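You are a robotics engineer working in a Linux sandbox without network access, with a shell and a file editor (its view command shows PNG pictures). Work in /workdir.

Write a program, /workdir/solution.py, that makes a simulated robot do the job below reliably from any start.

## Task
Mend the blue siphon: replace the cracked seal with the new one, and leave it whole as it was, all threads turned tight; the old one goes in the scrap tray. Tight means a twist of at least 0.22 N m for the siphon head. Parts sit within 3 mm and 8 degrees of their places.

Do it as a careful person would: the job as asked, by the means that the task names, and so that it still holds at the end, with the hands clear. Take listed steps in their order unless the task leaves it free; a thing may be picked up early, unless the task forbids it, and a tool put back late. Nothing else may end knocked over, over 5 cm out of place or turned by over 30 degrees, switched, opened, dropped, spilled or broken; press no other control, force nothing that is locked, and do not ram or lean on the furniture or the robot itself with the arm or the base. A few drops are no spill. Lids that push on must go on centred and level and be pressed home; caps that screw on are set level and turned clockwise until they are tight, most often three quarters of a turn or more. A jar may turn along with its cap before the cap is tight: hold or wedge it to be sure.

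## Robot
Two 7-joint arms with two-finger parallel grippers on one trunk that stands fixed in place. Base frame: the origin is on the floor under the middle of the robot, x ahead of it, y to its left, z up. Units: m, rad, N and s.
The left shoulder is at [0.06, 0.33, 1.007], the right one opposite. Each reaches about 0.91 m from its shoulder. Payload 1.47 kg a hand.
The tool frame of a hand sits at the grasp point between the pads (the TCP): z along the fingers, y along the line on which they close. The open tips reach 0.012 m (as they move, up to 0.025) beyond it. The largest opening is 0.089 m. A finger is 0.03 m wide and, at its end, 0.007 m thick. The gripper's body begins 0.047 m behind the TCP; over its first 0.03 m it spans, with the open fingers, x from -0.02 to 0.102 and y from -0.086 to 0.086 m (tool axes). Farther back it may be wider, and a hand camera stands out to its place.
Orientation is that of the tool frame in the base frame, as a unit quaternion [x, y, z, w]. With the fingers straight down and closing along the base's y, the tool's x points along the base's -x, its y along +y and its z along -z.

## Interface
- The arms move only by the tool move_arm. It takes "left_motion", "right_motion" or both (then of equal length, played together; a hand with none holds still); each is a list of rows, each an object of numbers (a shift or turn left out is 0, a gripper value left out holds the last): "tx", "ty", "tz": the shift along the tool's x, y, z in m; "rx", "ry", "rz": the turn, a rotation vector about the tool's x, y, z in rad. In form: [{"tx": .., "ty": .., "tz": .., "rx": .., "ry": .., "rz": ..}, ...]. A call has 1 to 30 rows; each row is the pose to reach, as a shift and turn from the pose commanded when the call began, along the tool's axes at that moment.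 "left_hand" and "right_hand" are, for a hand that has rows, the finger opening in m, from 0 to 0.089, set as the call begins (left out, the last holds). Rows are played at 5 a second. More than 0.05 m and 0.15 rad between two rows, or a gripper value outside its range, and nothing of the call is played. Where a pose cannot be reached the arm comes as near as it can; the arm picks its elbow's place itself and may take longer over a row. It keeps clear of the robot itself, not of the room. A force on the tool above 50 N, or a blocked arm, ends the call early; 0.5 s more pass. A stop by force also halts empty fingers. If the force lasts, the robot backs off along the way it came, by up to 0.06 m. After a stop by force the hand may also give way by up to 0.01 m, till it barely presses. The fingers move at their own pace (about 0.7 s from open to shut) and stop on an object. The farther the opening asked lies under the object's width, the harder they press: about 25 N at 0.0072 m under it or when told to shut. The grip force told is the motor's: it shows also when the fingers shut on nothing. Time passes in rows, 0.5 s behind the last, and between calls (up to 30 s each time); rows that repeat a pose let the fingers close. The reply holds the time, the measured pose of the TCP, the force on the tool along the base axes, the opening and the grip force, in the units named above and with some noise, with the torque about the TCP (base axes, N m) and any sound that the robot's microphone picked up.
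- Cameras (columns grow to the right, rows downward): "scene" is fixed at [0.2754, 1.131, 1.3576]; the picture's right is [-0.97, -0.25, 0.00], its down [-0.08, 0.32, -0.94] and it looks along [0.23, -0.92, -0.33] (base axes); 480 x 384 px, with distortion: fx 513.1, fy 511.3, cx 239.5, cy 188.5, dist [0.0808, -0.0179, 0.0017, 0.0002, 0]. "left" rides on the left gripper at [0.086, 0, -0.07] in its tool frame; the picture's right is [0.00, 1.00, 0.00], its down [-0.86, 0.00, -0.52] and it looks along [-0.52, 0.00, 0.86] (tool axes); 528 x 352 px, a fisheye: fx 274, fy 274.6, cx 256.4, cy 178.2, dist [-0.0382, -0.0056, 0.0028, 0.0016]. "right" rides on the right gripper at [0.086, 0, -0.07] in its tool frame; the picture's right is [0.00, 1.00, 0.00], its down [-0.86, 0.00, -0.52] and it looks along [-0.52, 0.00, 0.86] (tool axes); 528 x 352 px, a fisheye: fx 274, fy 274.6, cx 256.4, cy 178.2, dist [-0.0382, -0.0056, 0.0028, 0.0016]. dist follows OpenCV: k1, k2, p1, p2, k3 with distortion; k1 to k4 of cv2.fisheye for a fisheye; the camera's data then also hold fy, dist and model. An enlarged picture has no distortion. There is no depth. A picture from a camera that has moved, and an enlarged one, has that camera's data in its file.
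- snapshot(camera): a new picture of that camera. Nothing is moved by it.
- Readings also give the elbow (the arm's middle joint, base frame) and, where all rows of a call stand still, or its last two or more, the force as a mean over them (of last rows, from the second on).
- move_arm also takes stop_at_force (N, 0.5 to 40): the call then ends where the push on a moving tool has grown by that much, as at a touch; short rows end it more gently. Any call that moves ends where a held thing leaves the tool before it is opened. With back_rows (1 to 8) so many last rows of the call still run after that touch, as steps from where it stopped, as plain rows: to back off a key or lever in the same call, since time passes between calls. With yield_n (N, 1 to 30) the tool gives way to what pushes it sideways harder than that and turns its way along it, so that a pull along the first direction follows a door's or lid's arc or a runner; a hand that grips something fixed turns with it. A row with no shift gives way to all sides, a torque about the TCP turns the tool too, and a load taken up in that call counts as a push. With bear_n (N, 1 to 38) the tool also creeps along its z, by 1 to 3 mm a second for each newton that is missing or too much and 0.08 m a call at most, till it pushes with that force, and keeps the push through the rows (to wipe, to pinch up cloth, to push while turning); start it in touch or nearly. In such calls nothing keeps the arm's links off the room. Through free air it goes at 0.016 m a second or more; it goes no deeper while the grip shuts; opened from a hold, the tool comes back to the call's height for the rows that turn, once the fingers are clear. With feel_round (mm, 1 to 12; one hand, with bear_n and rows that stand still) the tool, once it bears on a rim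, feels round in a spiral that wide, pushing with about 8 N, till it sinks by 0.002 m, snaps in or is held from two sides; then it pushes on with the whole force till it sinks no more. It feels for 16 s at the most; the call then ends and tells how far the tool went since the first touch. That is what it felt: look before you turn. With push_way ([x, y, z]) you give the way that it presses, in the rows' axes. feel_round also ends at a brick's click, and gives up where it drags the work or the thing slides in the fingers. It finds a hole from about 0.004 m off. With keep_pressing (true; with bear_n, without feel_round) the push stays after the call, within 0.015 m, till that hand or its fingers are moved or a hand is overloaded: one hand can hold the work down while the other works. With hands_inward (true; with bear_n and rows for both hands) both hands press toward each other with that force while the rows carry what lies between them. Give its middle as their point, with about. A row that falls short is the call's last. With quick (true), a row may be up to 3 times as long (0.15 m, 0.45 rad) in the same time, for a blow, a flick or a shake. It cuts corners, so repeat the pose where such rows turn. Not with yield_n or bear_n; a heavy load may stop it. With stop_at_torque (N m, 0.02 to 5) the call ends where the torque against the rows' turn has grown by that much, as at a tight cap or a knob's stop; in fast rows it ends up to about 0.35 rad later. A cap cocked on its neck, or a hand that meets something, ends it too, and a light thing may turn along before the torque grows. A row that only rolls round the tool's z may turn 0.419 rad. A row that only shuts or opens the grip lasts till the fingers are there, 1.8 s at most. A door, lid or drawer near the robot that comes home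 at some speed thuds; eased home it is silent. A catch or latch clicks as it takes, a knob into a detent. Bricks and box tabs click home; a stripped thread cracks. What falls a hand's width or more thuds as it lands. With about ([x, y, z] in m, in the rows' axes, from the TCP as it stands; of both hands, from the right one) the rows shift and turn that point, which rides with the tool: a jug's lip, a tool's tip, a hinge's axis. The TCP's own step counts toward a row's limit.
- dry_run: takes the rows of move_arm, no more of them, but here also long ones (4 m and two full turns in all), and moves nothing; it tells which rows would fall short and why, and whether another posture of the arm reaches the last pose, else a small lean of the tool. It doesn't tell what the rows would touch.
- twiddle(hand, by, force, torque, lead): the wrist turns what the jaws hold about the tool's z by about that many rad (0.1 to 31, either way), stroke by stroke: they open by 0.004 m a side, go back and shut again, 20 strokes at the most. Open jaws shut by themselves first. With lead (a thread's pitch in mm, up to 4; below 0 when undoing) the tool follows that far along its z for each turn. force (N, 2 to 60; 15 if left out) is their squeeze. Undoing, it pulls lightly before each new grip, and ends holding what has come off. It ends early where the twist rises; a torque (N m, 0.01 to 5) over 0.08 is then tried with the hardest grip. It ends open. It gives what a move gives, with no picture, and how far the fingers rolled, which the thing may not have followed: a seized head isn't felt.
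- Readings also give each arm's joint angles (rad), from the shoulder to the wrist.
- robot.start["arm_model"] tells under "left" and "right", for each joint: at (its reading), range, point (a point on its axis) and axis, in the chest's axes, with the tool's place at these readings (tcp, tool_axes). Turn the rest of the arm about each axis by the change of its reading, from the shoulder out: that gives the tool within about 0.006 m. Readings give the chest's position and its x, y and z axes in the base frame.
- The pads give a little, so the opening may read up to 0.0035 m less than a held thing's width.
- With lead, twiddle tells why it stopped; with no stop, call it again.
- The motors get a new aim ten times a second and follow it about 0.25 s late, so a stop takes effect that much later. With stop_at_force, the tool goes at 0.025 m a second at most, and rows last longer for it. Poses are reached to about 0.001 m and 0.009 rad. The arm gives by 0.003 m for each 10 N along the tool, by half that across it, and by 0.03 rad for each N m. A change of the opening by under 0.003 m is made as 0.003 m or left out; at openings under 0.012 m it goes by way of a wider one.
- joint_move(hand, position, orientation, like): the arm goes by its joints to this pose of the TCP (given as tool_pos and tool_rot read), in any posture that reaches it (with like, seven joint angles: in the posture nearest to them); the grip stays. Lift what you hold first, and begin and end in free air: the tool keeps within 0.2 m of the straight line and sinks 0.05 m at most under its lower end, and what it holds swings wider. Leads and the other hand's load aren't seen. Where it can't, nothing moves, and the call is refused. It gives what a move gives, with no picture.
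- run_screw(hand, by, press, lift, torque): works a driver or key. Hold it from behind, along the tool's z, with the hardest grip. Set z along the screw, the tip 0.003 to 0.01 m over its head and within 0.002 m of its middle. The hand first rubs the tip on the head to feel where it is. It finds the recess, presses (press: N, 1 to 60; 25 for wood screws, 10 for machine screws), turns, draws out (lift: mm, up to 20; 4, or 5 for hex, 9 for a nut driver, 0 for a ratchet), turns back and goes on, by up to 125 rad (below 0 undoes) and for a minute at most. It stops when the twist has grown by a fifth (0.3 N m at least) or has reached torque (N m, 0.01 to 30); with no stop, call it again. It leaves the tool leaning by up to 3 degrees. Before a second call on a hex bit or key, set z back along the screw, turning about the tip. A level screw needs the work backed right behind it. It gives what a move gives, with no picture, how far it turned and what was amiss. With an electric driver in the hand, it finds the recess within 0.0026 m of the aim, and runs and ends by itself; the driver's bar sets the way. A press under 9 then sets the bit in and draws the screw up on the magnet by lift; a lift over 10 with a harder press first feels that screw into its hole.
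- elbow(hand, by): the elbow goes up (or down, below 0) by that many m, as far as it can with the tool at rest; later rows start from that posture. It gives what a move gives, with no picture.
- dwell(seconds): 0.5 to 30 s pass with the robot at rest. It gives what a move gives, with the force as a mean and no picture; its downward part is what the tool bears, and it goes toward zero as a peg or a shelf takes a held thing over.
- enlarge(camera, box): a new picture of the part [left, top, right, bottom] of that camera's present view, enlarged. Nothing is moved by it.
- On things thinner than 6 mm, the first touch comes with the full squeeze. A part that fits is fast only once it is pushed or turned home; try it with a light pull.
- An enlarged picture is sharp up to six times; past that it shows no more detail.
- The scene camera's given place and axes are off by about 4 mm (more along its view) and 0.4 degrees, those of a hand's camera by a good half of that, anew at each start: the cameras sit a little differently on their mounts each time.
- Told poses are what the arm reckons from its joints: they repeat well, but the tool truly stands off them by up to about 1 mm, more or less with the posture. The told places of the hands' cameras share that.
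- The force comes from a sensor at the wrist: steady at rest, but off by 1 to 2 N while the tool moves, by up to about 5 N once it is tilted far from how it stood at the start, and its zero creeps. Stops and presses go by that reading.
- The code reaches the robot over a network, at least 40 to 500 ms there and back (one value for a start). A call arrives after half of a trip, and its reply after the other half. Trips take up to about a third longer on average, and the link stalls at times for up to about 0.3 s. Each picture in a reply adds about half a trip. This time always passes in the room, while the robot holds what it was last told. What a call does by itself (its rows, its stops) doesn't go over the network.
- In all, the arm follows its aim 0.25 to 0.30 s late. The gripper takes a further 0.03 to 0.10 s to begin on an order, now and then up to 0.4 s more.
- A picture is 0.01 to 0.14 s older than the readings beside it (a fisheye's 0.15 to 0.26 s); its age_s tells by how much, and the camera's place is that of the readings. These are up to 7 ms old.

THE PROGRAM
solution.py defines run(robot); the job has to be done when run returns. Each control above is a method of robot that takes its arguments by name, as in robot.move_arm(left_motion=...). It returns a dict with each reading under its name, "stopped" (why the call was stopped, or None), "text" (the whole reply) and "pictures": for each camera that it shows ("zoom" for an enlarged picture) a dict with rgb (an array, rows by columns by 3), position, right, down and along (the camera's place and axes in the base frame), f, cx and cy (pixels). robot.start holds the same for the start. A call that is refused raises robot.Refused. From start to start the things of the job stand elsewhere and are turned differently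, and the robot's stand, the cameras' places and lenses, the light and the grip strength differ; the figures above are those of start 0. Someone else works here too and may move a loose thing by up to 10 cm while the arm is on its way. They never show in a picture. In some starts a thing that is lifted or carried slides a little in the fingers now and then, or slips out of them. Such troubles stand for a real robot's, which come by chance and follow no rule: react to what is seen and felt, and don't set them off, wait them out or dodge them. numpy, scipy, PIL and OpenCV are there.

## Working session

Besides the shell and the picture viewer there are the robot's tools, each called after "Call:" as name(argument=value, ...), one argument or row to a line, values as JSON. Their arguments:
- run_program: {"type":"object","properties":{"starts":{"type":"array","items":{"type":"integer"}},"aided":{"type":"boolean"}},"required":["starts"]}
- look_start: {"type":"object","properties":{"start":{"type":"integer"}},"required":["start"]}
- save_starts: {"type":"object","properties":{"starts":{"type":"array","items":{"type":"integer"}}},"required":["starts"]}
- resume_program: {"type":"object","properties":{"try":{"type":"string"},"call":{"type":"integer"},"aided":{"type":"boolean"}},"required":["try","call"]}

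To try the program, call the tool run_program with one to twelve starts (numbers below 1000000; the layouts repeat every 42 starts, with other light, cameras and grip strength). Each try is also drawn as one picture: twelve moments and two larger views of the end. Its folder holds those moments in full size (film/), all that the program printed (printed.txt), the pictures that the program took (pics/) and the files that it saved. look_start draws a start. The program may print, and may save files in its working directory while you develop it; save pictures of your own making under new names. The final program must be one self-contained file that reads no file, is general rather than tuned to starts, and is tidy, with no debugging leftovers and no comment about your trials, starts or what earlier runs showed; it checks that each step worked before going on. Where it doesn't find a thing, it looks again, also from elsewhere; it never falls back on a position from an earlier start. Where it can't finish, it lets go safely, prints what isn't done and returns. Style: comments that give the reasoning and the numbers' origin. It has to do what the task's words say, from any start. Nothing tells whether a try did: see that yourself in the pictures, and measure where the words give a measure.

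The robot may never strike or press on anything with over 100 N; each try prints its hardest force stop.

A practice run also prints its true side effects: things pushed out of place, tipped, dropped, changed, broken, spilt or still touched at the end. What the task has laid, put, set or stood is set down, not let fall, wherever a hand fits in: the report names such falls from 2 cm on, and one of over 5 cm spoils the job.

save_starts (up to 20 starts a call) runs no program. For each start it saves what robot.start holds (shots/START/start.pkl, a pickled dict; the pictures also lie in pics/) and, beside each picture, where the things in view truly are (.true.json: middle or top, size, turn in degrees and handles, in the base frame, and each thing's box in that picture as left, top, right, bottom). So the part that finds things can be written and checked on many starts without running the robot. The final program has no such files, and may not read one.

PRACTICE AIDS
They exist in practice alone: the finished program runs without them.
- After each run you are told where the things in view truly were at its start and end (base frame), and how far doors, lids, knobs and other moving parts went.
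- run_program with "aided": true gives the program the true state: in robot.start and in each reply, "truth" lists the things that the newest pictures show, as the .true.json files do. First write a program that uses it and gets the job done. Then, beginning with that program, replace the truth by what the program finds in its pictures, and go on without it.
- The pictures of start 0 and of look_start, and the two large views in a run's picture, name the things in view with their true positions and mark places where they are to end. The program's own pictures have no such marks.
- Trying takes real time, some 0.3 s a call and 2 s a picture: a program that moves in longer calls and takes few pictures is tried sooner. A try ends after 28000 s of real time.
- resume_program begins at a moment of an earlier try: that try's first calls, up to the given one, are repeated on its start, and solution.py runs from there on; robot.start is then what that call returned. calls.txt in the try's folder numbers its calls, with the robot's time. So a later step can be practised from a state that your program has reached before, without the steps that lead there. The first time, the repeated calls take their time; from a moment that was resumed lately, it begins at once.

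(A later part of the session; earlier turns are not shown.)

```bash
cd /workdir; ls; ls runs | tail -30; wc -l src/*.py solution.py
```

```text
build.sh
cs.py
data.py
dev.py
e1.py
e10.py
e11.py
e2.py
e3.py
e4.py
e5.py
e6.py
e7.py
e8.py
e9.py
ed.py
geo.py
lg.sh
mk.sh
mkresume.py
mont.py
my
old
pics
runs
shots
solution.py
src
start0
t1.py
t10.py
t11.py
t12.py
t13.py
t14.py
t15.py
t16.py
t17.py
t18.py
t2.py
t3.py
t4.py
t5.py
t6.py
t7.py
t8.py
t9.py
tab.py
034_start43
034_start44
034_start45
034_start46
034_start47
034_start48
034_start49
034_start50
034_start51
034_start52
035_start46
036_start46
037_start42
038_start46
039_start44
040_start44
041_start44
042_start44
043_start53
043_start54
043_start55
043_start56
043_start57
043_start58
043_start59
043_start60
043_start61
043_start62
043_start63
043_start64
   102 src/hooks.py
    68 src/hooks_v1.py
   150 src/p1_base.py
   149 src/p2_view.py
   165 src/p3_fine.py
   237 src/p4_arm.py
   809 src/p5_job.py
    16 src/x.py
    13 src/x_feel.py
    20 src/x_tol.py
  1612 solution.py
  3341 total
```

```bash
cd /workdir; cat src/p1_base.py src/p2_view.py
```

```text
"""Mend the blue siphon: swap its cracked seal for the new one.

The head is unscrewed and set aside, the brass valve that stands in the seal is set aside, the cracked seal
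goes into the scrap tray, and the siphon is put together again as its instruction board shows: seal (stem
down), valve, head. One hand holds the flask's neck while the other turns the head.

Lengths are in m, angles in rad, places in the base frame unless a comment says otherwise.
"""
from collections import namedtuple
from contextlib import suppress
from dataclasses import dataclass, replace
from itertools import product

import cv2
import numpy as np
from scipy.spatial.transform import Rotation

DEG = np.pi / 180
UP = np.array([0.0, 0.0, 1.0])


class Unfinished(Exception):
    """The job can't be taken any further; the message says why."""


class Dropped(Exception):
    """A part has slipped out of the fingers."""


def wrap(angle):
    return (angle + np.pi) % (2 * np.pi) - np.pi


def heading(angle):
    return np.array([np.cos(angle), np.sin(angle)])


def bearing(vector):
    return np.arctan2(vector[1], vector[0])


def yaw_of(axes):
    """The turn about the vertical of a frame whose y axis is about level."""
    return np.arctan2(-axes[0, 1], axes[1, 1])


def at(xy, z):
    """Points with these ground coordinates at height z."""
    xy = np.asarray(xy, float)[..., :2]
    xy, z = np.broadcast_arrays(xy, np.asarray(z, float)[..., None])
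    return np.concatenate([xy, z[..., :1]], axis=-1)


def apart(a, b):
    return float(np.hypot(a[0] - b[0], a[1] - b[1]))


# ---------------------------------------------------------------------------------------------------------
# The things. Their sizes are measured on enlarged pictures of them; their places are always looked up.
# ---------------------------------------------------------------------------------------------------------
TABLE = 0.74                      # height of the table top
LINER = TABLE + 0.004             # and of the floors of the dish and the tray
FLASK_RADIUS = 0.042
NECK_GRIP = TABLE + 0.145         # the neck is bare from 0.126 to 0.163 up, and a finger is 0.03 wide
NECK_WIDTH = 0.042
PITCH = 0.003                     # of the head's thread
THREAD = 1074 * DEG               # from where the thread starts to where the head is tight
LOOSE = PITCH * THREAD / (2 * np.pi)        # so it stands this much higher on the thread's start


def turned(*profile):
    """The corners of a round piece, from pairs of radius and height in mm."""
    circle = heading(np.arange(0, 360, 7.5) * DEG).T
    return np.concatenate([at(radius * circle, height) for radius, height in profile]) / 1000


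def bar(width, *profile):
    """The corners of a flat piece, from its side view in mm."""
    return np.array([(x, side * width / 2, z) for x, z in profile for side in (-1, 1)]) / 1000


@dataclass(eq=False)
class Thing:
    """Heights count from the thing's foot, except seat. The head's x axis points along its spout."""
    name: str
    shape: dict             # convex pieces, listed under the tone that sets them off from their surroundings
    radius: float
    top: float              # height of the edge by which it is located
    face: dict = None       # all that shows of it from above, where that isn't its shape
    yaws: tuple = (0,)      # the turns (degrees) at which it looks different
    leans: tuple = ()       # the leans (degrees) at which to look for it when it doesn't stand upright
    seat: float = 0.0       # height of its foot when it is home in the flask
    catch: float = 0.0      # it stops more than this short of its seat when it lands on the edge there
    band: float = 0.0       # the height at which it is gripped
    width: float = 0.0      # what the opening reads on it, lightly gripped
    gape: float = 0.0       # the opening on the way down

    def corners(self):
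        return np.concatenate([piece for pieces in self.shape.values() for piece in pieces] + [np.zeros((1, 3))])


HEAD = Thing("head", {"red": [bar(13.6, (1.7, 70.4), (-51.3, 63.9), (-51, 59.5), (3.5, 65.3)),
                              bar(13.6, (-51.3, 63.9), (-56.8, 53.9), (-55.5, 51.6), (-51, 59.5))],
                      "grey": [turned((24.3, 20), (24.3, 49), (23.4, 54), (22.3, 58), (19.5, 61), (10, 65))]},
             radius=0.026, top=0.052, yaws=range(0, 360, 10), leans=(-30, -15, 15, 30),
             seat=TABLE + 0.163, catch=0.005, band=0.0235, width=0.0488, gape=0.076)
VALVE = Thing("valve", {"yellow": [turned((5.2, 0), (5.9, 2), (5.9, 6)), turned((10.2, 6), (10.2, 17.9), (4, 19.6)),
                                   turned((4, 19), (4, 25))]},
              radius=0.0105, top=0.018, face={"yellow": [turned((10.35, 17), (10.35, 17.8))]}, leans=(20, 53, 90, 133),
              seat=TABLE + 0.183, catch=0.0035, band=0.012, width=0.0208, gape=0.044)
NEW_SEAL = Thing("new seal", {"red": [turned((10.5, 0), (10.5, 7)), turned((16.8, 7), (16.8, 17.5))]},
                 radius=0.017, top=0.018, leans=(20, 47, 90, 180),
                 seat=TABLE + 0.171, catch=0.005, band=0.012, width=0.0315, gape=0.052)
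OLD_SEAL = replace(NEW_SEAL, name="cracked seal", shape={"dark": NEW_SEAL.shape["red"]})
# The neck is located by the black hole in the floor of its bore, which is sharper than its chamfered rim.
NECK = Thing("flask", {"bright": [turned((19.55, 14.5), (19.55, 15))]}, radius=0.02, top=0.0058,
             face={"dark": [turned((3.9, 5.7), (3.9, 5.8))]}, seat=HEAD.seat)
TRAY = Thing("scrap tray", {"yellow": [bar(100, (-50, 27), (-50, 28), (50, 28), (50, 27))]},
             radius=0.071, top=0.028, yaws=range(0, 90, 5))
MENDED = [NECK, NEW_SEAL, VALVE, HEAD]          # from the bottom up


class Lie(namedtuple("Lie", "foot axes")):
    """How a thing lies: the place of its foot, and its axes."""

    def place(self, points):
        return self.foot + np.asarray(points) @ self.axes.T

    def shifted(self, by):
        return Lie(self.foot + by, self.axes)

    @property
    def upright(self):
        return self.axes[2, 2] > np.cos(8 * DEG)


def resting(thing, xy, floor, yaw=0.0, lean=0.0):
    """The lie that leans toward yaw, with the gripped band over xy and the lowest corner on the floor."""
    axes = Rotation.from_euler("yz", [lean, yaw]).as_matrix()
    return Lie(at(xy[:2] - thing.band * axes[:2, 2], floor - (thing.corners() @ axes[2]).min()), axes)


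def middle(thing, lie):
    return lie.place(thing.band * UP)


def floor_of(thing, lie):
    return lie.place(thing.corners())[:, 2].min()


# ---------------------------------------------------------------------------------------------------------
# Pictures
# ---------------------------------------------------------------------------------------------------------
# Hue range (degrees) and saturation range of each paint. Sun and shade change a paint's brightness tenfold
# but these only a little, so brightness is left out.
PAINTS = {
    "red": (-20, 21, 0.60, 1.0),
    "yellow": (33, 57, 0.60, 1.0),
    "flask": (198, 234, 0.66, 1.0),
    "table": (183, 226, 0.20, 0.66),
}


def paint_mask(rgb, paint):
    hue, saturation, value = cv2.split(cv2.cvtColor(rgb.astype(np.float32) / 255, cv2.COLOR_RGB2HSV))
    low, high, pale, deep = PAINTS[paint]
    # Below 4 % of full brightness the grain decides the hue.
    return ((hue - low) % 360 <= high - low) & (saturation >= pale) & (saturation <= deep) & (value > 0.04)


class View:
    """A picture with its camera. shift corrects the camera's told place."""

    def __init__(self, picture, shift=(0.0, 0.0, 0.0)):
        self.picture = picture
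        self.rgb = np.asarray(picture["rgb"])
        self.position = np.array(picture["position"], float) + shift
        u, _, vt = np.linalg.svd(np.array([picture["right"], picture["down"], picture["along"]], float).T)
        self.axes = u @ vt

    def project(self, points):
        """Pixels of points; those behind the camera come out far outside the picture."""
        x, y, z = np.moveaxis((np.asarray(points, float) - self.position) @ self.axes, -1, 0)
        model, k = self.picture.get("model"), self.picture.get("dist")
        if model == "fisheye":
            r = np.hypot(x, y) + 1e-12
            t = np.arctan2(r, z)
            scale = t * (1 + k[0] * t**2 + k[1] * t**4 + k[2] * t**6 + k[3] * t**8) / r
            u, v, valid = x * scale, y * scale, t < 1.0          # the lens goes black beyond 1 rad
        else:
            valid = z > 0.5 * np.hypot(x, y)
            u, v = x / np.where(valid, z, 1), y / np.where(valid, z, 1)
            if model == "radial":
                r2 = u * u + v * v
                gain = 1 + k[0] * r2 + k[1] * r2**2 + k[4] * r2**3
                u, v = (u * gain + 2 * k[2] * u * v + k[3] * (r2 + 2 * u * u),
                        v * gain + k[2] * (r2 + 2 * v * v) + 2 * k[3] * u * v)
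        f = self.picture["f"]
        pixels = np.stack([f * u + self.picture["cx"], self.picture.get("fy", f) * v + self.picture["cy"]], -1)
        return np.where(valid[..., None], pixels, -1e3)

    def sees(self, points):
        pixels = self.project(points)
        return ((pixels >= 0) & (pixels <= np.array(self.rgb.shape[1::-1]) - 1)).all(-1)

    def sample(self, points, image=None):
        """Values of the picture, or of an image made from it, at a 2-d array of points; 0 where unseen."""
        image = self.rgb if image is None else image
        pixels = self.project(points).astype(np.float32)
        return cv2.remap(image.astype(np.float32), pixels[..., 0], pixels[..., 1], cv2.INTER_LINEAR)

    def share(self, paint, points):
        return self.sample(points, paint_mask(self.rgb, paint))


def square(centre, half, cell):
    """Ground coordinates of a square of cells: x grows along the first index, y along the second."""
    steps = np.arange(-half, half + cell / 2, cell)
    return np.stack(np.meshgrid(centre[0] + steps, centre[1] + steps, indexing="ij"), -1)


def ring_mean(image, inner, outer, cell):
    """For each cell, the image's mean between two distances from it."""
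    distance = np.linalg.norm(square((0, 0), np.ceil(outer / cell) * cell, cell), axis=-1)
    kernel = ((distance >= inner) & (distance <= outer)).astype(np.float32)
    return cv2.filter2D(image.astype(np.float32), -1, kernel / kernel.sum(), borderType=cv2.BORDER_CONSTANT)


def peak(score, cells):
    index = np.unravel_index(np.argmax(score), score.shape)
    return cells[index], float(score[index])


# ---------------------------------------------------------------------------------------------------------
# Finding things from afar. Each view is laid onto level planes; a thing lies where the views agree.
# ---------------------------------------------------------------------------------------------------------
CELL = 0.004
FIELD = square((0.58, 0.0), 0.42, CELL)         # all of the table that the arms can reach


def spot_flask(views):
    """The flask's axis: deep blue fills its body in every view, and ends at its sides."""
    score = np.zeros(FIELD.shape[:2])
    for view in views:
        blue = paint_mask(view.rgb, "flask")
        away = FIELD - view.position[:2]
        across = away[..., ::-1] * [-1, 1] / (np.linalg.norm(away, axis=-1, keepdims=True) + 1e-9)
        weights = {-0.055: -0.5, -0.03: 1, 0.0: 1, 0.03: 1, 0.055: -0.5}
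        heights = (0.03, 0.05, 0.07, 0.09)
        seen = sum(weight * view.sample(at(FIELD + offset * across, TABLE + z), blue)
                   for offset, weight in weights.items() for z in heights) / (3 * len(heights))
        # The root favours a place that all views support over one that a single view fills.
        score += np.sqrt(np.clip(seen, 0, 1))
    place, best = peak(cv2.GaussianBlur(score, (0, 0), 1.5), FIELD)
    return place if best > 1.15 else None


def bare_table(views, flask):
    """Cells that show the table's paint in a view that isn't looking at them through the flask."""
    votes = np.zeros(FIELD.shape[:2])
    for view in views:
        hidden = np.zeros(votes.shape, bool)
        for z in np.arange(0.0, 0.14, 0.02):
            crossing = FIELD + (view.position[:2] - FIELD) * z / (view.position[2] - TABLE)
            hidden |= np.linalg.norm(crossing - flask, axis=-1) < FLASK_RADIUS + 0.008
        votes += (view.share("table", at(FIELD, TABLE)) > 0.5) & ~hidden
    bare = cv2.morphologyEx((votes > 0).astype(np.uint8), cv2.MORPH_OPEN, np.ones((3, 3), np.uint8))
    labels = cv2.connectedComponents(bare, connectivity=4)[1]
    around = labels[(np.linalg.norm(FIELD - flask, axis=-1) < 0.15) & (bare > 0)]
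    return labels == np.bincount(around).argmax() if around.size else bare > 0


def spot_board(bare):
    """The x of the instruction board's foot: behind it, only narrow strips of the table show."""
    widths = bare.sum(axis=1)
    rows = np.flatnonzero(widths > 0.4 * widths.max())
    return FIELD[rows[-1], 0, 0] - 0.02          # the board may stand askew by that much


def spot_tray(views, bare):
    """The middle of the yellow tray, which is 0.1 wide and 0.028 high."""
    yellow = [view.share("yellow", at(FIELD, TABLE + 0.014)) for view in views]
    agreed = np.minimum(sum(yellow), 2) / 2
    score = ring_mean(agreed, 0, 0.05, CELL) - ring_mean(agreed, 0.07, 0.085, CELL)
    place, best = peak(score * (ring_mean(bare, 0.07, 0.1, CELL) > 0.2), FIELD)
    return place if best > 0.4 else None


def spot_new_seal(views, bare):
    """A red ring at table level, seen twice. The board's red drawings have no table around them."""
    scores = []
    for view in views:
        red = view.share("red", at(FIELD, TABLE + 0.016))
        scores.append(np.clip(ring_mean(red, 0, 0.017, CELL) - 2 * ring_mean(red, 0.028, 0.04, CELL), 0, 1))
    second = np.sort(scores, axis=0)[-2]
    place, best = peak(second * (ring_mean(bare, 0.05, 0.1, CELL) > 0.2), FIELD)
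    return place if best > 0.3 else None
```

```bash
cd /workdir; cat src/p3_fine.py src/p4_arm.py
```

```text
# ---------------------------------------------------------------------------------------------------------
# Measuring things from close by: a model's outline is laid onto the edges in the picture.
# ---------------------------------------------------------------------------------------------------------
# A tone is the least of some weighted sums of log red, log green, log blue and 1. Logarithms make it the same
# in sun and shade; the weights make the step from the surroundings to the thing about 1 or more.
TONES = {"red": [(2, -2, 0, 0)], "yellow": [(0, 2, -2, 0), (-3, 3, 0, 2.4)], "grey": [(3, 0, -3, 0)],
         "dark": [(0, 0, -2, 0), (-2, 0, 0, 1)], "bright": [(2, 0, 0, 0)]}
# Steel on the blue table makes such a step too. So an edge counts only where the tone inside it reaches this
# much: half of what the part's own paint has at its palest.
PALEST = {"red": 0.5, "yellow": 0.6, "dark": 1.2, "grey": -np.inf, "bright": -np.inf}

# The ways a fit may move its model: each row is a shift and a turn, in the base frame.
SLIDE, RISE, SPIN = np.eye(6)[:2], np.eye(6)[2:3], np.eye(6)[5:]


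class Patch:
    """The tones that a view shows around a point, laid on the level plane through that point."""

    def __init__(self, view, tones, centre, half, cell):
        self.eye, self.level, self.cell = view.position, centre[2], cell
        grid = square(centre, half, cell).transpose(1, 0, 2)
        self.corner = grid[0, 0]
        blur = max(0.5 * cell * view.picture["f"] / np.linalg.norm(centre - self.eye), 0.8)
        # 4 % of full brightness is added so that the grain in dark places doesn't count.
        logs = cv2.GaussianBlur(np.log(view.rgb.astype(np.float32) / 255 + 0.04), (0, 0), blur)
        logs = np.where(view.sees(at(grid, self.level))[..., None], view.sample(at(grid, self.level), logs), np.nan)
        self.images = {tone: np.min([logs @ np.float32(form[:3]) + form[3] for form in TONES[tone]], axis=0)
                       for tone in tones}

    def flat(self, points):
        rays = points - self.eye
        return (self.eye[:2] + rays[..., :2] / rays[..., 2:] * (self.level - self.eye[2]) - self.corner) / self.cell

    def outline(self, pieces, lie, spacing):
        """Points on the pieces' common outline, their outward directions in the patch, and their weights.

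        Lower edges weigh less: seen at a glancing angle, the wall above them mirrors what lies around it.
        """
        solids = [lie.place(piece) for piece in pieces]
        flats = [self.flat(solid).astype(np.float32) for solid in solids]
        hulls = [cv2.convexHull(flat, returnPoints=False)[:, 0] for flat in flats]
        found = []
        for solid, flat, hull in zip(solids, flats, hulls):
            ring = np.r_[hull, hull[0]]
            sides = np.diff(flat[ring], axis=0)
            marks = np.r_[0, np.cumsum(np.linalg.norm(sides, axis=1))]
            along = np.arange(spacing / 2 / self.cell, marks[-1], spacing / self.cell)
            side = sides[np.searchsorted(marks, along) - 1]
            normals = side[:, ::-1] * [1, -1] / np.linalg.norm(side, axis=1, keepdims=True)
            points = np.stack([np.interp(along, marks, values) for values in solid[ring].T], axis=1)
            weights = np.where(points[:, 2] > solid[:, 2].mean() - 0.005, 1.0, 0.25)
            free = [all(cv2.pointPolygonTest(f[h], tuple(pixel), False) < 0 for f, h in zip(flats, hulls))
                    for pixel in self.flat(points) + normals * 0.0005 / self.cell]
            found.append((points[free], normals[free], weights[free]))
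        return map(np.concatenate, zip(*found))


def extent(shape, lie):
    """The middle of a shape as it lies, and its radius about that."""
    points = lie.place(np.concatenate([piece for pieces in shape.values() for piece in pieces]))
    centre = (points.min(axis=0) + points.max(axis=0)) / 2
    return centre, np.linalg.norm(points - centre, axis=1).max()


def match(view, shape, lies, reach, count=1):
    """Shift each lie over level ground, by up to reach, to where most of its outline is on edges.

    Returns pairs of that share and the lie, the best first; for each lie, count such places.
    """
    cell, band = 0.001, 2           # the tone is compared 2 mm inside and outside the outline
    centre, size = extent(shape, lies[0])
    patch = Patch(view, shape, centre, reach + 3 * size + 0.04, cell)
    n = round(reach / cell)
    shifts = square((0, 0), n * cell, cell).transpose(1, 0, 2)
    results = []
    for lie in lies:
        score, total = np.zeros(shifts.shape[:2], np.float32), 0.0
        for tone, pieces in shape.items():
            points, normals, weights = patch.outline(pieces, lie, 0.002)
            pairs = patch.flat(points)[:, None] + np.array([[-band], [band]]) * normals[:, None]
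            for pair, weight in zip(np.rint(pairs).astype(int), weights):
                inner, outer = (patch.images[tone][v - n:v + n + 1, u - n:u + n + 1] for u, v in pair)
                score += weight * np.fmin(np.fmax(inner - outer, 0), 1) * (inner > PALEST[tone])
            total += weights.sum()
        score = cv2.GaussianBlur(score / total, (0, 0), 1.0)
        # What lies above the patch's plane is nearer to the camera, so it moves by less.
        scale = (patch.eye[2] - points[:, 2].mean()) / (patch.eye[2] - patch.level)
        for _ in range(count):
            shift, best = peak(score, shifts)
            results.append((best, lie.shifted(at(shift * scale, 0.0))))
            score[np.linalg.norm(shifts - shift, axis=-1) < 2 * size] = 0
    return sorted(results, key=lambda result: -result[0])


def settle(view, shape, lie, *freedoms):
    """Draw the outline onto the nearest edges.

    Returns the share of the outline that ends within 0.4 mm of an edge, and the lie.
    """
    cell, freedoms = 0.0002, np.concatenate(freedoms)
    centre, size = extent(shape, lie)
    patch = Patch(view, shape, centre, 1.3 * size + 0.012, cell)
    for reach in (0.003, 0.002, 0.001, 0.001):
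        pivot = extent(shape, lie)[0]
        offsets = np.arange(-round(reach / cell) - 1, round(reach / cell) + 2)
        found = []
        for tone, pieces in shape.items():
            points, normals, weights = patch.outline(pieces, lie, 0.0006)
            pixels = patch.flat(points)
            probes = (pixels[:, None] + offsets[:, None] * normals[:, None]).astype(np.float32)
            profile = cv2.remap(patch.images[tone], probes[..., 0], probes[..., 1], cv2.INTER_LINEAR,
                                borderMode=cv2.BORDER_REPLICATE)
            fall = np.fmax(profile[:, :-2] - profile[:, 2:], 0) * (profile > PALEST[tone]).any(axis=1)[:, None]
            fall *= np.abs(np.arange(fall.shape[1]) - fall.argmax(axis=1)[:, None]) <= 2
            steps = fall.sum(axis=1) / 2
            misses = cell * (fall @ offsets[1:-1]) / (2 * steps + 1e-9)
            speeds = freedoms[:, None, :3] + np.cross(freedoms[:, None, 3:], points - pivot)
            slopes = ((patch.flat(points + 1e-5 * speeds) - pixels) * normals).sum(axis=-1).T * cell / 1e-5
            found.append((slopes, misses, np.minimum(steps, 1), weights))
        slopes, misses, steps, weights = map(np.concatenate, zip(*found))
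        amounts = np.zeros(len(freedoms))
        for spread in np.geomspace(reach, 0.0002, 8):        # edges of other things count less and less
            trust = np.sqrt(weights * steps / (1 + ((misses - slopes @ amounts) / spread)**2))
            amounts = np.linalg.lstsq(slopes * trust[:, None], misses * trust, rcond=1e-4)[0]
        shift, turn = np.split(amounts @ freedoms, 2)
        if np.linalg.norm(shift) > 0.015 or np.linalg.norm(turn) > 0.6:      # there is no such thing here
            return 0.0, lie
        turn = Rotation.from_rotvec(turn).as_matrix()
        lie = Lie(pivot + turn @ (lie.foot - pivot) + shift, turn @ lie.axes)
    return np.average((np.abs(misses - slopes @ amounts) < 0.0004) & (steps > 0.25), weights=weights), lie


def recognise(view, thing, guess, reach):
    """How the thing lies, if it is within reach of the guess, else None. Its height comes from its size."""
    xy, floor, face = middle(thing, guess), floor_of(thing, guess), thing.face or thing.shape
    freedoms = [SLIDE] + [RISE] * bool(thing.leans) + [SPIN] * (len(thing.yaws) > 1)
    score, lie = match(view, face, [resting(thing, xy, floor, yaw * DEG) for yaw in thing.yaws], reach)[0]
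    share, lie = settle(view, face, lie, *freedoms)
    fits = [(share if score > 0.4 and abs(lie.foot[2] - floor) < 0.015 else 0.0, lie)]
    # Nine tenths of a round part's outline lie on edges, but only seven tenths of the head's, which is partly
    # grey on grey. With a quarter less, the thing may have tipped.
    if thing.leans and fits[0][0] < (0.55 if thing is HEAD else 0.68):
        for lean in thing.leans:
            lies = [resting(thing, xy, floor, yaw * DEG, lean * DEG) for yaw in range(0, 360, 15)]
            for score, lie in match(view, thing.shape, lies, reach)[:4]:
                # A round part looks the same however it is turned about its own axis.
                turns = np.c_[np.zeros((3, 3)), lie.axes.T][:3 if thing is HEAD else 2]
                share, tipped = settle(view, thing.shape, lie, SLIDE, turns)
                if score > 0.4 and not tipped.upright:
                    fits.append((share - 0.1, tipped))          # it has more ways to fit by chance
    share, lie = max(fits, key=lambda fit: fit[0])
    if share < (0.35 if thing in (HEAD, TRAY) else 0.5):
        return None
    if thing is not HEAD and not lie.upright:       # a round part: let its x axis lie the way it leans
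        axis = lie.axes[:, 2]
        lie = resting(thing, middle(thing, lie), floor, bearing(axis), np.arccos(np.clip(axis[2], -1, 1)))
    return lie


def levelled(view, thing, lie, floor):
    """The lie, moved along the line of sight until it rests on a floor of this height."""
    ray = lie.place(thing.top * UP) - view.position
    return lie.shifted(ray * (floor - floor_of(thing, lie)) / ray[2])


# ---------------------------------------------------------------------------------------------------------
# The arms
# ---------------------------------------------------------------------------------------------------------
# A pose of the TCP. At tilt 0 the fingers point down and the hand's camera looks along the bearing yaw;
# tilt leans the hand about the line on which the fingers close, so that a round part stays upright in them.
# At tilt -90 degrees the fingers are level and point along yaw, with the camera underneath.
# yaw is not wrapped, because the last joint has only one turn: it says which way round the wrist is wound.
Pose = namedtuple("Pose", "pos yaw tilt")

CAMERA = np.array([0.086, 0.0, -0.07])      # in the tool frame
ARM_SPAN = 0.648                            # shoulder to wrist at full stretch, by robot.start["arm_model"]
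WRIST_BACK, WRIST_SIDE = 0.247, 0.076       # the wrist lies so far behind the TCP and beside the tool's axis
ROW_TURN = 0.14                             # the rows' limit is 0.15 rad
FELL_SHORT = "the arm fell short"


def tool_axes(yaw, tilt=0.0):
    c, s = np.cos(yaw), np.sin(yaw)
    return np.array([[-c, -s, 0], [-s, c, 0], [0, 0, -1.0]]) @ Rotation.from_rotvec([0, tilt, 0]).as_matrix()


def raised(pose, by):
    return pose._replace(pos=pose.pos + by * UP)


def between(a, b, share):
    return Pose(*(x + (y - x) * share for x, y in zip(a, b)))


def tip_length(opening):
    """How far the finger tips reach beyond the TCP: they swing on links of 0.055, so 0.012 to 0.025."""
    return np.sqrt(0.055**2 - (opening / 2 - 0.009)**2) - 0.030


class Arm:
    """One arm, driven by poses in the base frame.

    Rows count from the pose last commanded, which no reply tells. So that pose is reckoned here (aim_pos,
    aim_axes), and drawn toward the measured one after each free move: the next move then makes up for
    what friction and rounding have left over.
    """

    def __init__(self, robot, side):
        self.robot, self.side = robot, side
        self.sign = 1 if side == "left" else -1
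        self.shoulder = np.array([0.06, 0.33 * self.sign, 1.007])
        self.read(robot.start)
        self.aim_pos, self.aim_axes = self.pos, self.axes
        self.opening = self.width
        self.pose = Pose(self.pos, self.wound(self.pos, self.measured_yaw(0.0)), 0.0)
        self.load = None            # the part in the fingers
        self.grip = None            # and how it lies in the tool frame
        self.camera_error = None    # tool frame; known once the camera has seen a thing from two sides

    def read(self, reply):
        self.pos = np.array(reply[self.side + "_tool_pos"], float)
        self.axes = Rotation.from_quat(reply[self.side + "_tool_rot"]).as_matrix()
        self.joints = np.array(reply[self.side + "_joint angles"], float)
        self.width = reply[self.side + "_grip_width"]
        self.gripping = reply[self.side + "_gripper_force"] > 2       # empty fingers read under 0.5 N

    def measured_yaw(self, near):
        return near + wrap(yaw_of(self.axes) - near)

    def hold(self, part, lie):
        """Note a part as gripped. The pads have drawn it to the middle between them."""
        grip = Lie(self.axes.T @ (lie.foot - self.pos), self.axes.T @ lie.axes)
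        self.load, self.grip = part, grip.shifted([0, -middle(part, grip)[1], 0])

    def carried(self):
        return Lie(self.pos + self.axes @ self.grip.foot, self.axes @ self.grip.axes)

    # What the arm can do ---------------------------------------------------------------------------------

    def yaw_range(self, pos, margin=20 * DEG):
        """The last joint stops where the camera comes round between the hand and the shoulder."""
        middle = bearing(pos - self.shoulder) + self.sign * np.pi
        return middle - np.pi + margin, middle + np.pi - margin

    def wound(self, pos, yaw):
        """The same yaw, as the wrist has to be wound for it."""
        middle = np.mean(self.yaw_range(pos))
        return middle + wrap(yaw - middle)

    def slack(self, pose):
        """How much farther the arm could stretch."""
        along = tool_axes(pose.yaw, pose.tilt)[:, 2]
        way = pose.pos - WRIST_BACK * along - self.shoulder
        lengthwise = way @ along
        return ARM_SPAN - np.hypot(lengthwise, np.linalg.norm(way - lengthwise * along) - WRIST_SIDE)

    def within_reach(self, pose):
        """The pose, drawn in toward the shoulder as far as the arm needs."""
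        inward = at(heading(bearing(self.shoulder - pose.pos)), 0.0)
        for _ in range(3):
            pose = pose._replace(pos=pose.pos + inward * max(0.0, 0.006 - self.slack(pose)))
        return pose

    # Moving ----------------------------------------------------------------------------------------------

    def play(self, poses, opening=None, **options):
        """One call of move_arm through these poses. Returns why it stopped early, or None."""
        rows = [np.r_[self.aim_axes.T @ (pose.pos - self.aim_pos),
                      Rotation.from_matrix(self.aim_axes.T @ tool_axes(pose.yaw, pose.tilt)).as_rotvec()]
                for pose in poses]
        options[self.side + "_motion"] = [dict(zip(("tx", "ty", "tz", "rx", "ry", "rz"), map(float, row)))
                                          for row in rows]
        if opening is not None:
            options[self.side + "_hand"] = self.opening = float(opening)
        reply = self.robot.move_arm(**options)
        self.read(reply)
        first, last = self.pose, poses[-1]
        stopped = reply["stopped"]
        if stopped or np.linalg.norm(self.pos - last.pos) > 0.008:
            yaw = self.measured_yaw((first.yaw + last.yaw) / 2)
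            tilt = np.arctan2(self.axes[2, 0], -self.axes[2, 2])
            self.pose, self.aim_pos, self.aim_axes = Pose(self.pos, yaw, tilt), self.pos, self.axes
            stopped = stopped or FELL_SHORT
        else:
            self.pose, self.aim_pos, self.aim_axes = last, last.pos, tool_axes(last.yaw, last.tilt)
        if self.load and ("left the tool" in (stopped or "") or not self.gripping):
            raise Dropped(f"the {self.load.name} has slipped out of the fingers")
        return stopped

    def go(self, goal, step=0.035, turn_step=ROW_TURN, free=True, opening=None, **options):
        """Go straight to a pose. free: nothing pushes on the tool, so its reading shows the aim's error."""
        start = self.pose
        turn = np.hypot(goal.yaw - start.yaw, goal.tilt - start.tilt)
        count = int(np.ceil(max(np.linalg.norm(goal.pos - start.pos) / step, turn / turn_step, 1e-9)))
        poses = [self.within_reach(between(start, goal, i / count)) for i in range(1, count)] + [goal]
        # 20 rows turn by less than half a turn, beyond which a rotation vector is ambiguous.
        size = int(np.ceil(count / np.ceil(count / (20 if turn > 2.8 else 30))))
        for first in range(0, count, size):
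            stopped = self.play(poses[first:first + size], opening if first == 0 else None, **options)
            if stopped:
                return stopped
        if free:
            self.aim_pos = self.aim_pos + 0.6 * (self.pos - self.aim_pos)
            error = Rotation.from_matrix(self.axes @ self.aim_axes.T).as_rotvec()
            self.aim_axes = Rotation.from_rotvec(0.4 * error).as_matrix() @ self.aim_axes
        return None

    @property
    def twisted(self):
        """Joints 1 and 3 drift in opposite ways when the elbow passes over the shoulder. They end at 3.05."""
        return np.abs(self.joints[[0, 2]]).max() > 2.75

    def untwist(self):
        """Swing into the plain posture, with shoulder, elbow and wrist in one upright plane. Needs free air."""
        pose = self.pose
        like = [-self.sign * bearing(pose.pos - self.shoulder), 0.4, 0.0, 1.6, 0.0, 1.3,
                self.sign * (pose.yaw - np.mean(self.yaw_range(pose.pos)))]
        turn = Rotation.from_matrix(tool_axes(pose.yaw, pose.tilt))
        self.read(self.robot.joint_move(hand=self.side, position=pose.pos.tolist(),
                                        orientation=turn.as_quat().tolist(), like=np.array(like).tolist()))
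        self.aim_pos, self.aim_axes = self.pos, self.axes

    def fingers(self, opening, rows=4):
        """Set the opening with the arm at rest; the fingers need up to 1.1 s, four rows and the pause after."""
        still = [dict(tx=0.0)] * rows
        self.read(self.robot.move_arm(**{self.side + "_motion": still, self.side + "_hand": float(opening)}))
        self.opening = opening

    def feel_round(self, radius, push):
        """Let the tool feel for an opening under its load; it stays wherever that leaves it."""
        self.read(self.robot.move_arm(**{self.side + "_motion": [dict(tx=0.0)] * 3},
                                      feel_round=1000 * radius, bear_n=push))
        self.pose, self.aim_pos, self.aim_axes = self.pose._replace(pos=self.pos), self.pos, self.axes

    # Looking ---------------------------------------------------------------------------------------------

    def camera_shift(self):
        return np.zeros(3) if self.camera_error is None else self.axes @ self.camera_error

    def steady(self):
        """A picture is up to 0.26 s older than its readings, and the arm creeps on for about a second."""
        self.read(self.robot.dwell(seconds=0.8))

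    def snapshot(self):
        self.steady()
        return View(self.robot.snapshot(camera=self.side)["pictures"][self.side], self.camera_shift())

    def close_up(self, point, radius):
        """An enlarged picture of a ball about this point."""
        lens = dict(self.robot.start["pictures"][self.side])
        # The camera looks 31 degrees inward from the fingers' direction.
        mount = np.array([[0, -0.856, -0.517], [1, 0, 0], [0, -0.517, 0.856]])
        lens["position"] = self.pos + self.axes @ CAMERA
        lens["right"], lens["down"], lens["along"] = (self.axes @ mount).T
        view = View(lens)
        if not view.sees(point):
            return self.snapshot()
        half = max(lens["f"] * radius / np.linalg.norm(point - view.position), 40)
        size = np.array(view.rgb.shape[1::-1])
        box = np.r_[np.maximum(view.project(point) - half, 0), np.minimum(view.project(point) + half, size)]
        self.steady()
        reply = self.robot.enlarge(camera=self.side, box=[float(edge) for edge in box])
        return View(reply["pictures"]["zoom"], self.camera_shift())


# ---------------------------------------------------------------------------------------------------------
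# Room for the hand
# ---------------------------------------------------------------------------------------------------------
Column = namedtuple("Column", "xy radius bottom top")

# Balls (x, y, z, radius in the tool frame) that cover the camera with its strut, the body and the wrist.
BODY_BALLS = [(*CAMERA, 0.026), (0.06, 0, -0.105, 0.02), (-0.045, 0, -0.13, 0.028), (0, 0, -0.2, 0.05),
              (0, 0, -0.25, 0.05)] + [(0, y, z, 0.042) for y in (-0.018, 0.018) for z in (-0.1, -0.15)]


def hand_balls(opening, load=None, tips=True):
    """Balls that cover the hand and its load; without tips, only what lies behind the fingers."""
    balls = BODY_BALLS + [(0, side * (opening / 2 + 0.022), -0.06, 0.022) for side in (-1, 1)]
    if tips:
        for side in (-1, 1):
            balls.append((0, side * (opening / 2 + 0.012), -0.015, 0.017))
            balls += [(x, side * (opening / 2 + 0.005), tip_length(opening) - 0.008, 0.008) for x in (-0.008, 0.008)]
        if load is HEAD:
            balls += [(0, 0, 0.016, 0.031)] + [(x, 0, z, 0.018) for x in (-0.045, 0.045) for z in (-0.02, 0.005)]
        elif load:
            balls.append((0, 0, 0.0335 - load.radius, load.radius))
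    return np.array(balls, float)


def clearance(poses, balls, columns, board):
    """For each pose, the least gap between the balls and the columns or the instruction board."""
    centres = np.array([pose.pos + balls[:, :3] @ tool_axes(pose.yaw, pose.tilt).T for pose in poses])
    # The board's foot runs across the table at x = board; it leans back by more than 25 degrees.
    gaps = (board - centres[..., 0]) * np.cos(25 * DEG) + (centres[..., 2] - TABLE) * np.sin(25 * DEG)
    for column in columns:
        beside = np.linalg.norm(centres[..., :2] - column.xy, axis=-1) - column.radius
        over = np.maximum(centres[..., 2] - column.top, column.bottom - centres[..., 2])
        outside = np.hypot(np.maximum(beside, 0), np.maximum(over, 0))
        gaps = np.minimum(gaps, outside + np.minimum(np.maximum(beside, over), 0))
    return (gaps - balls[:, 3]).min(axis=1)
```

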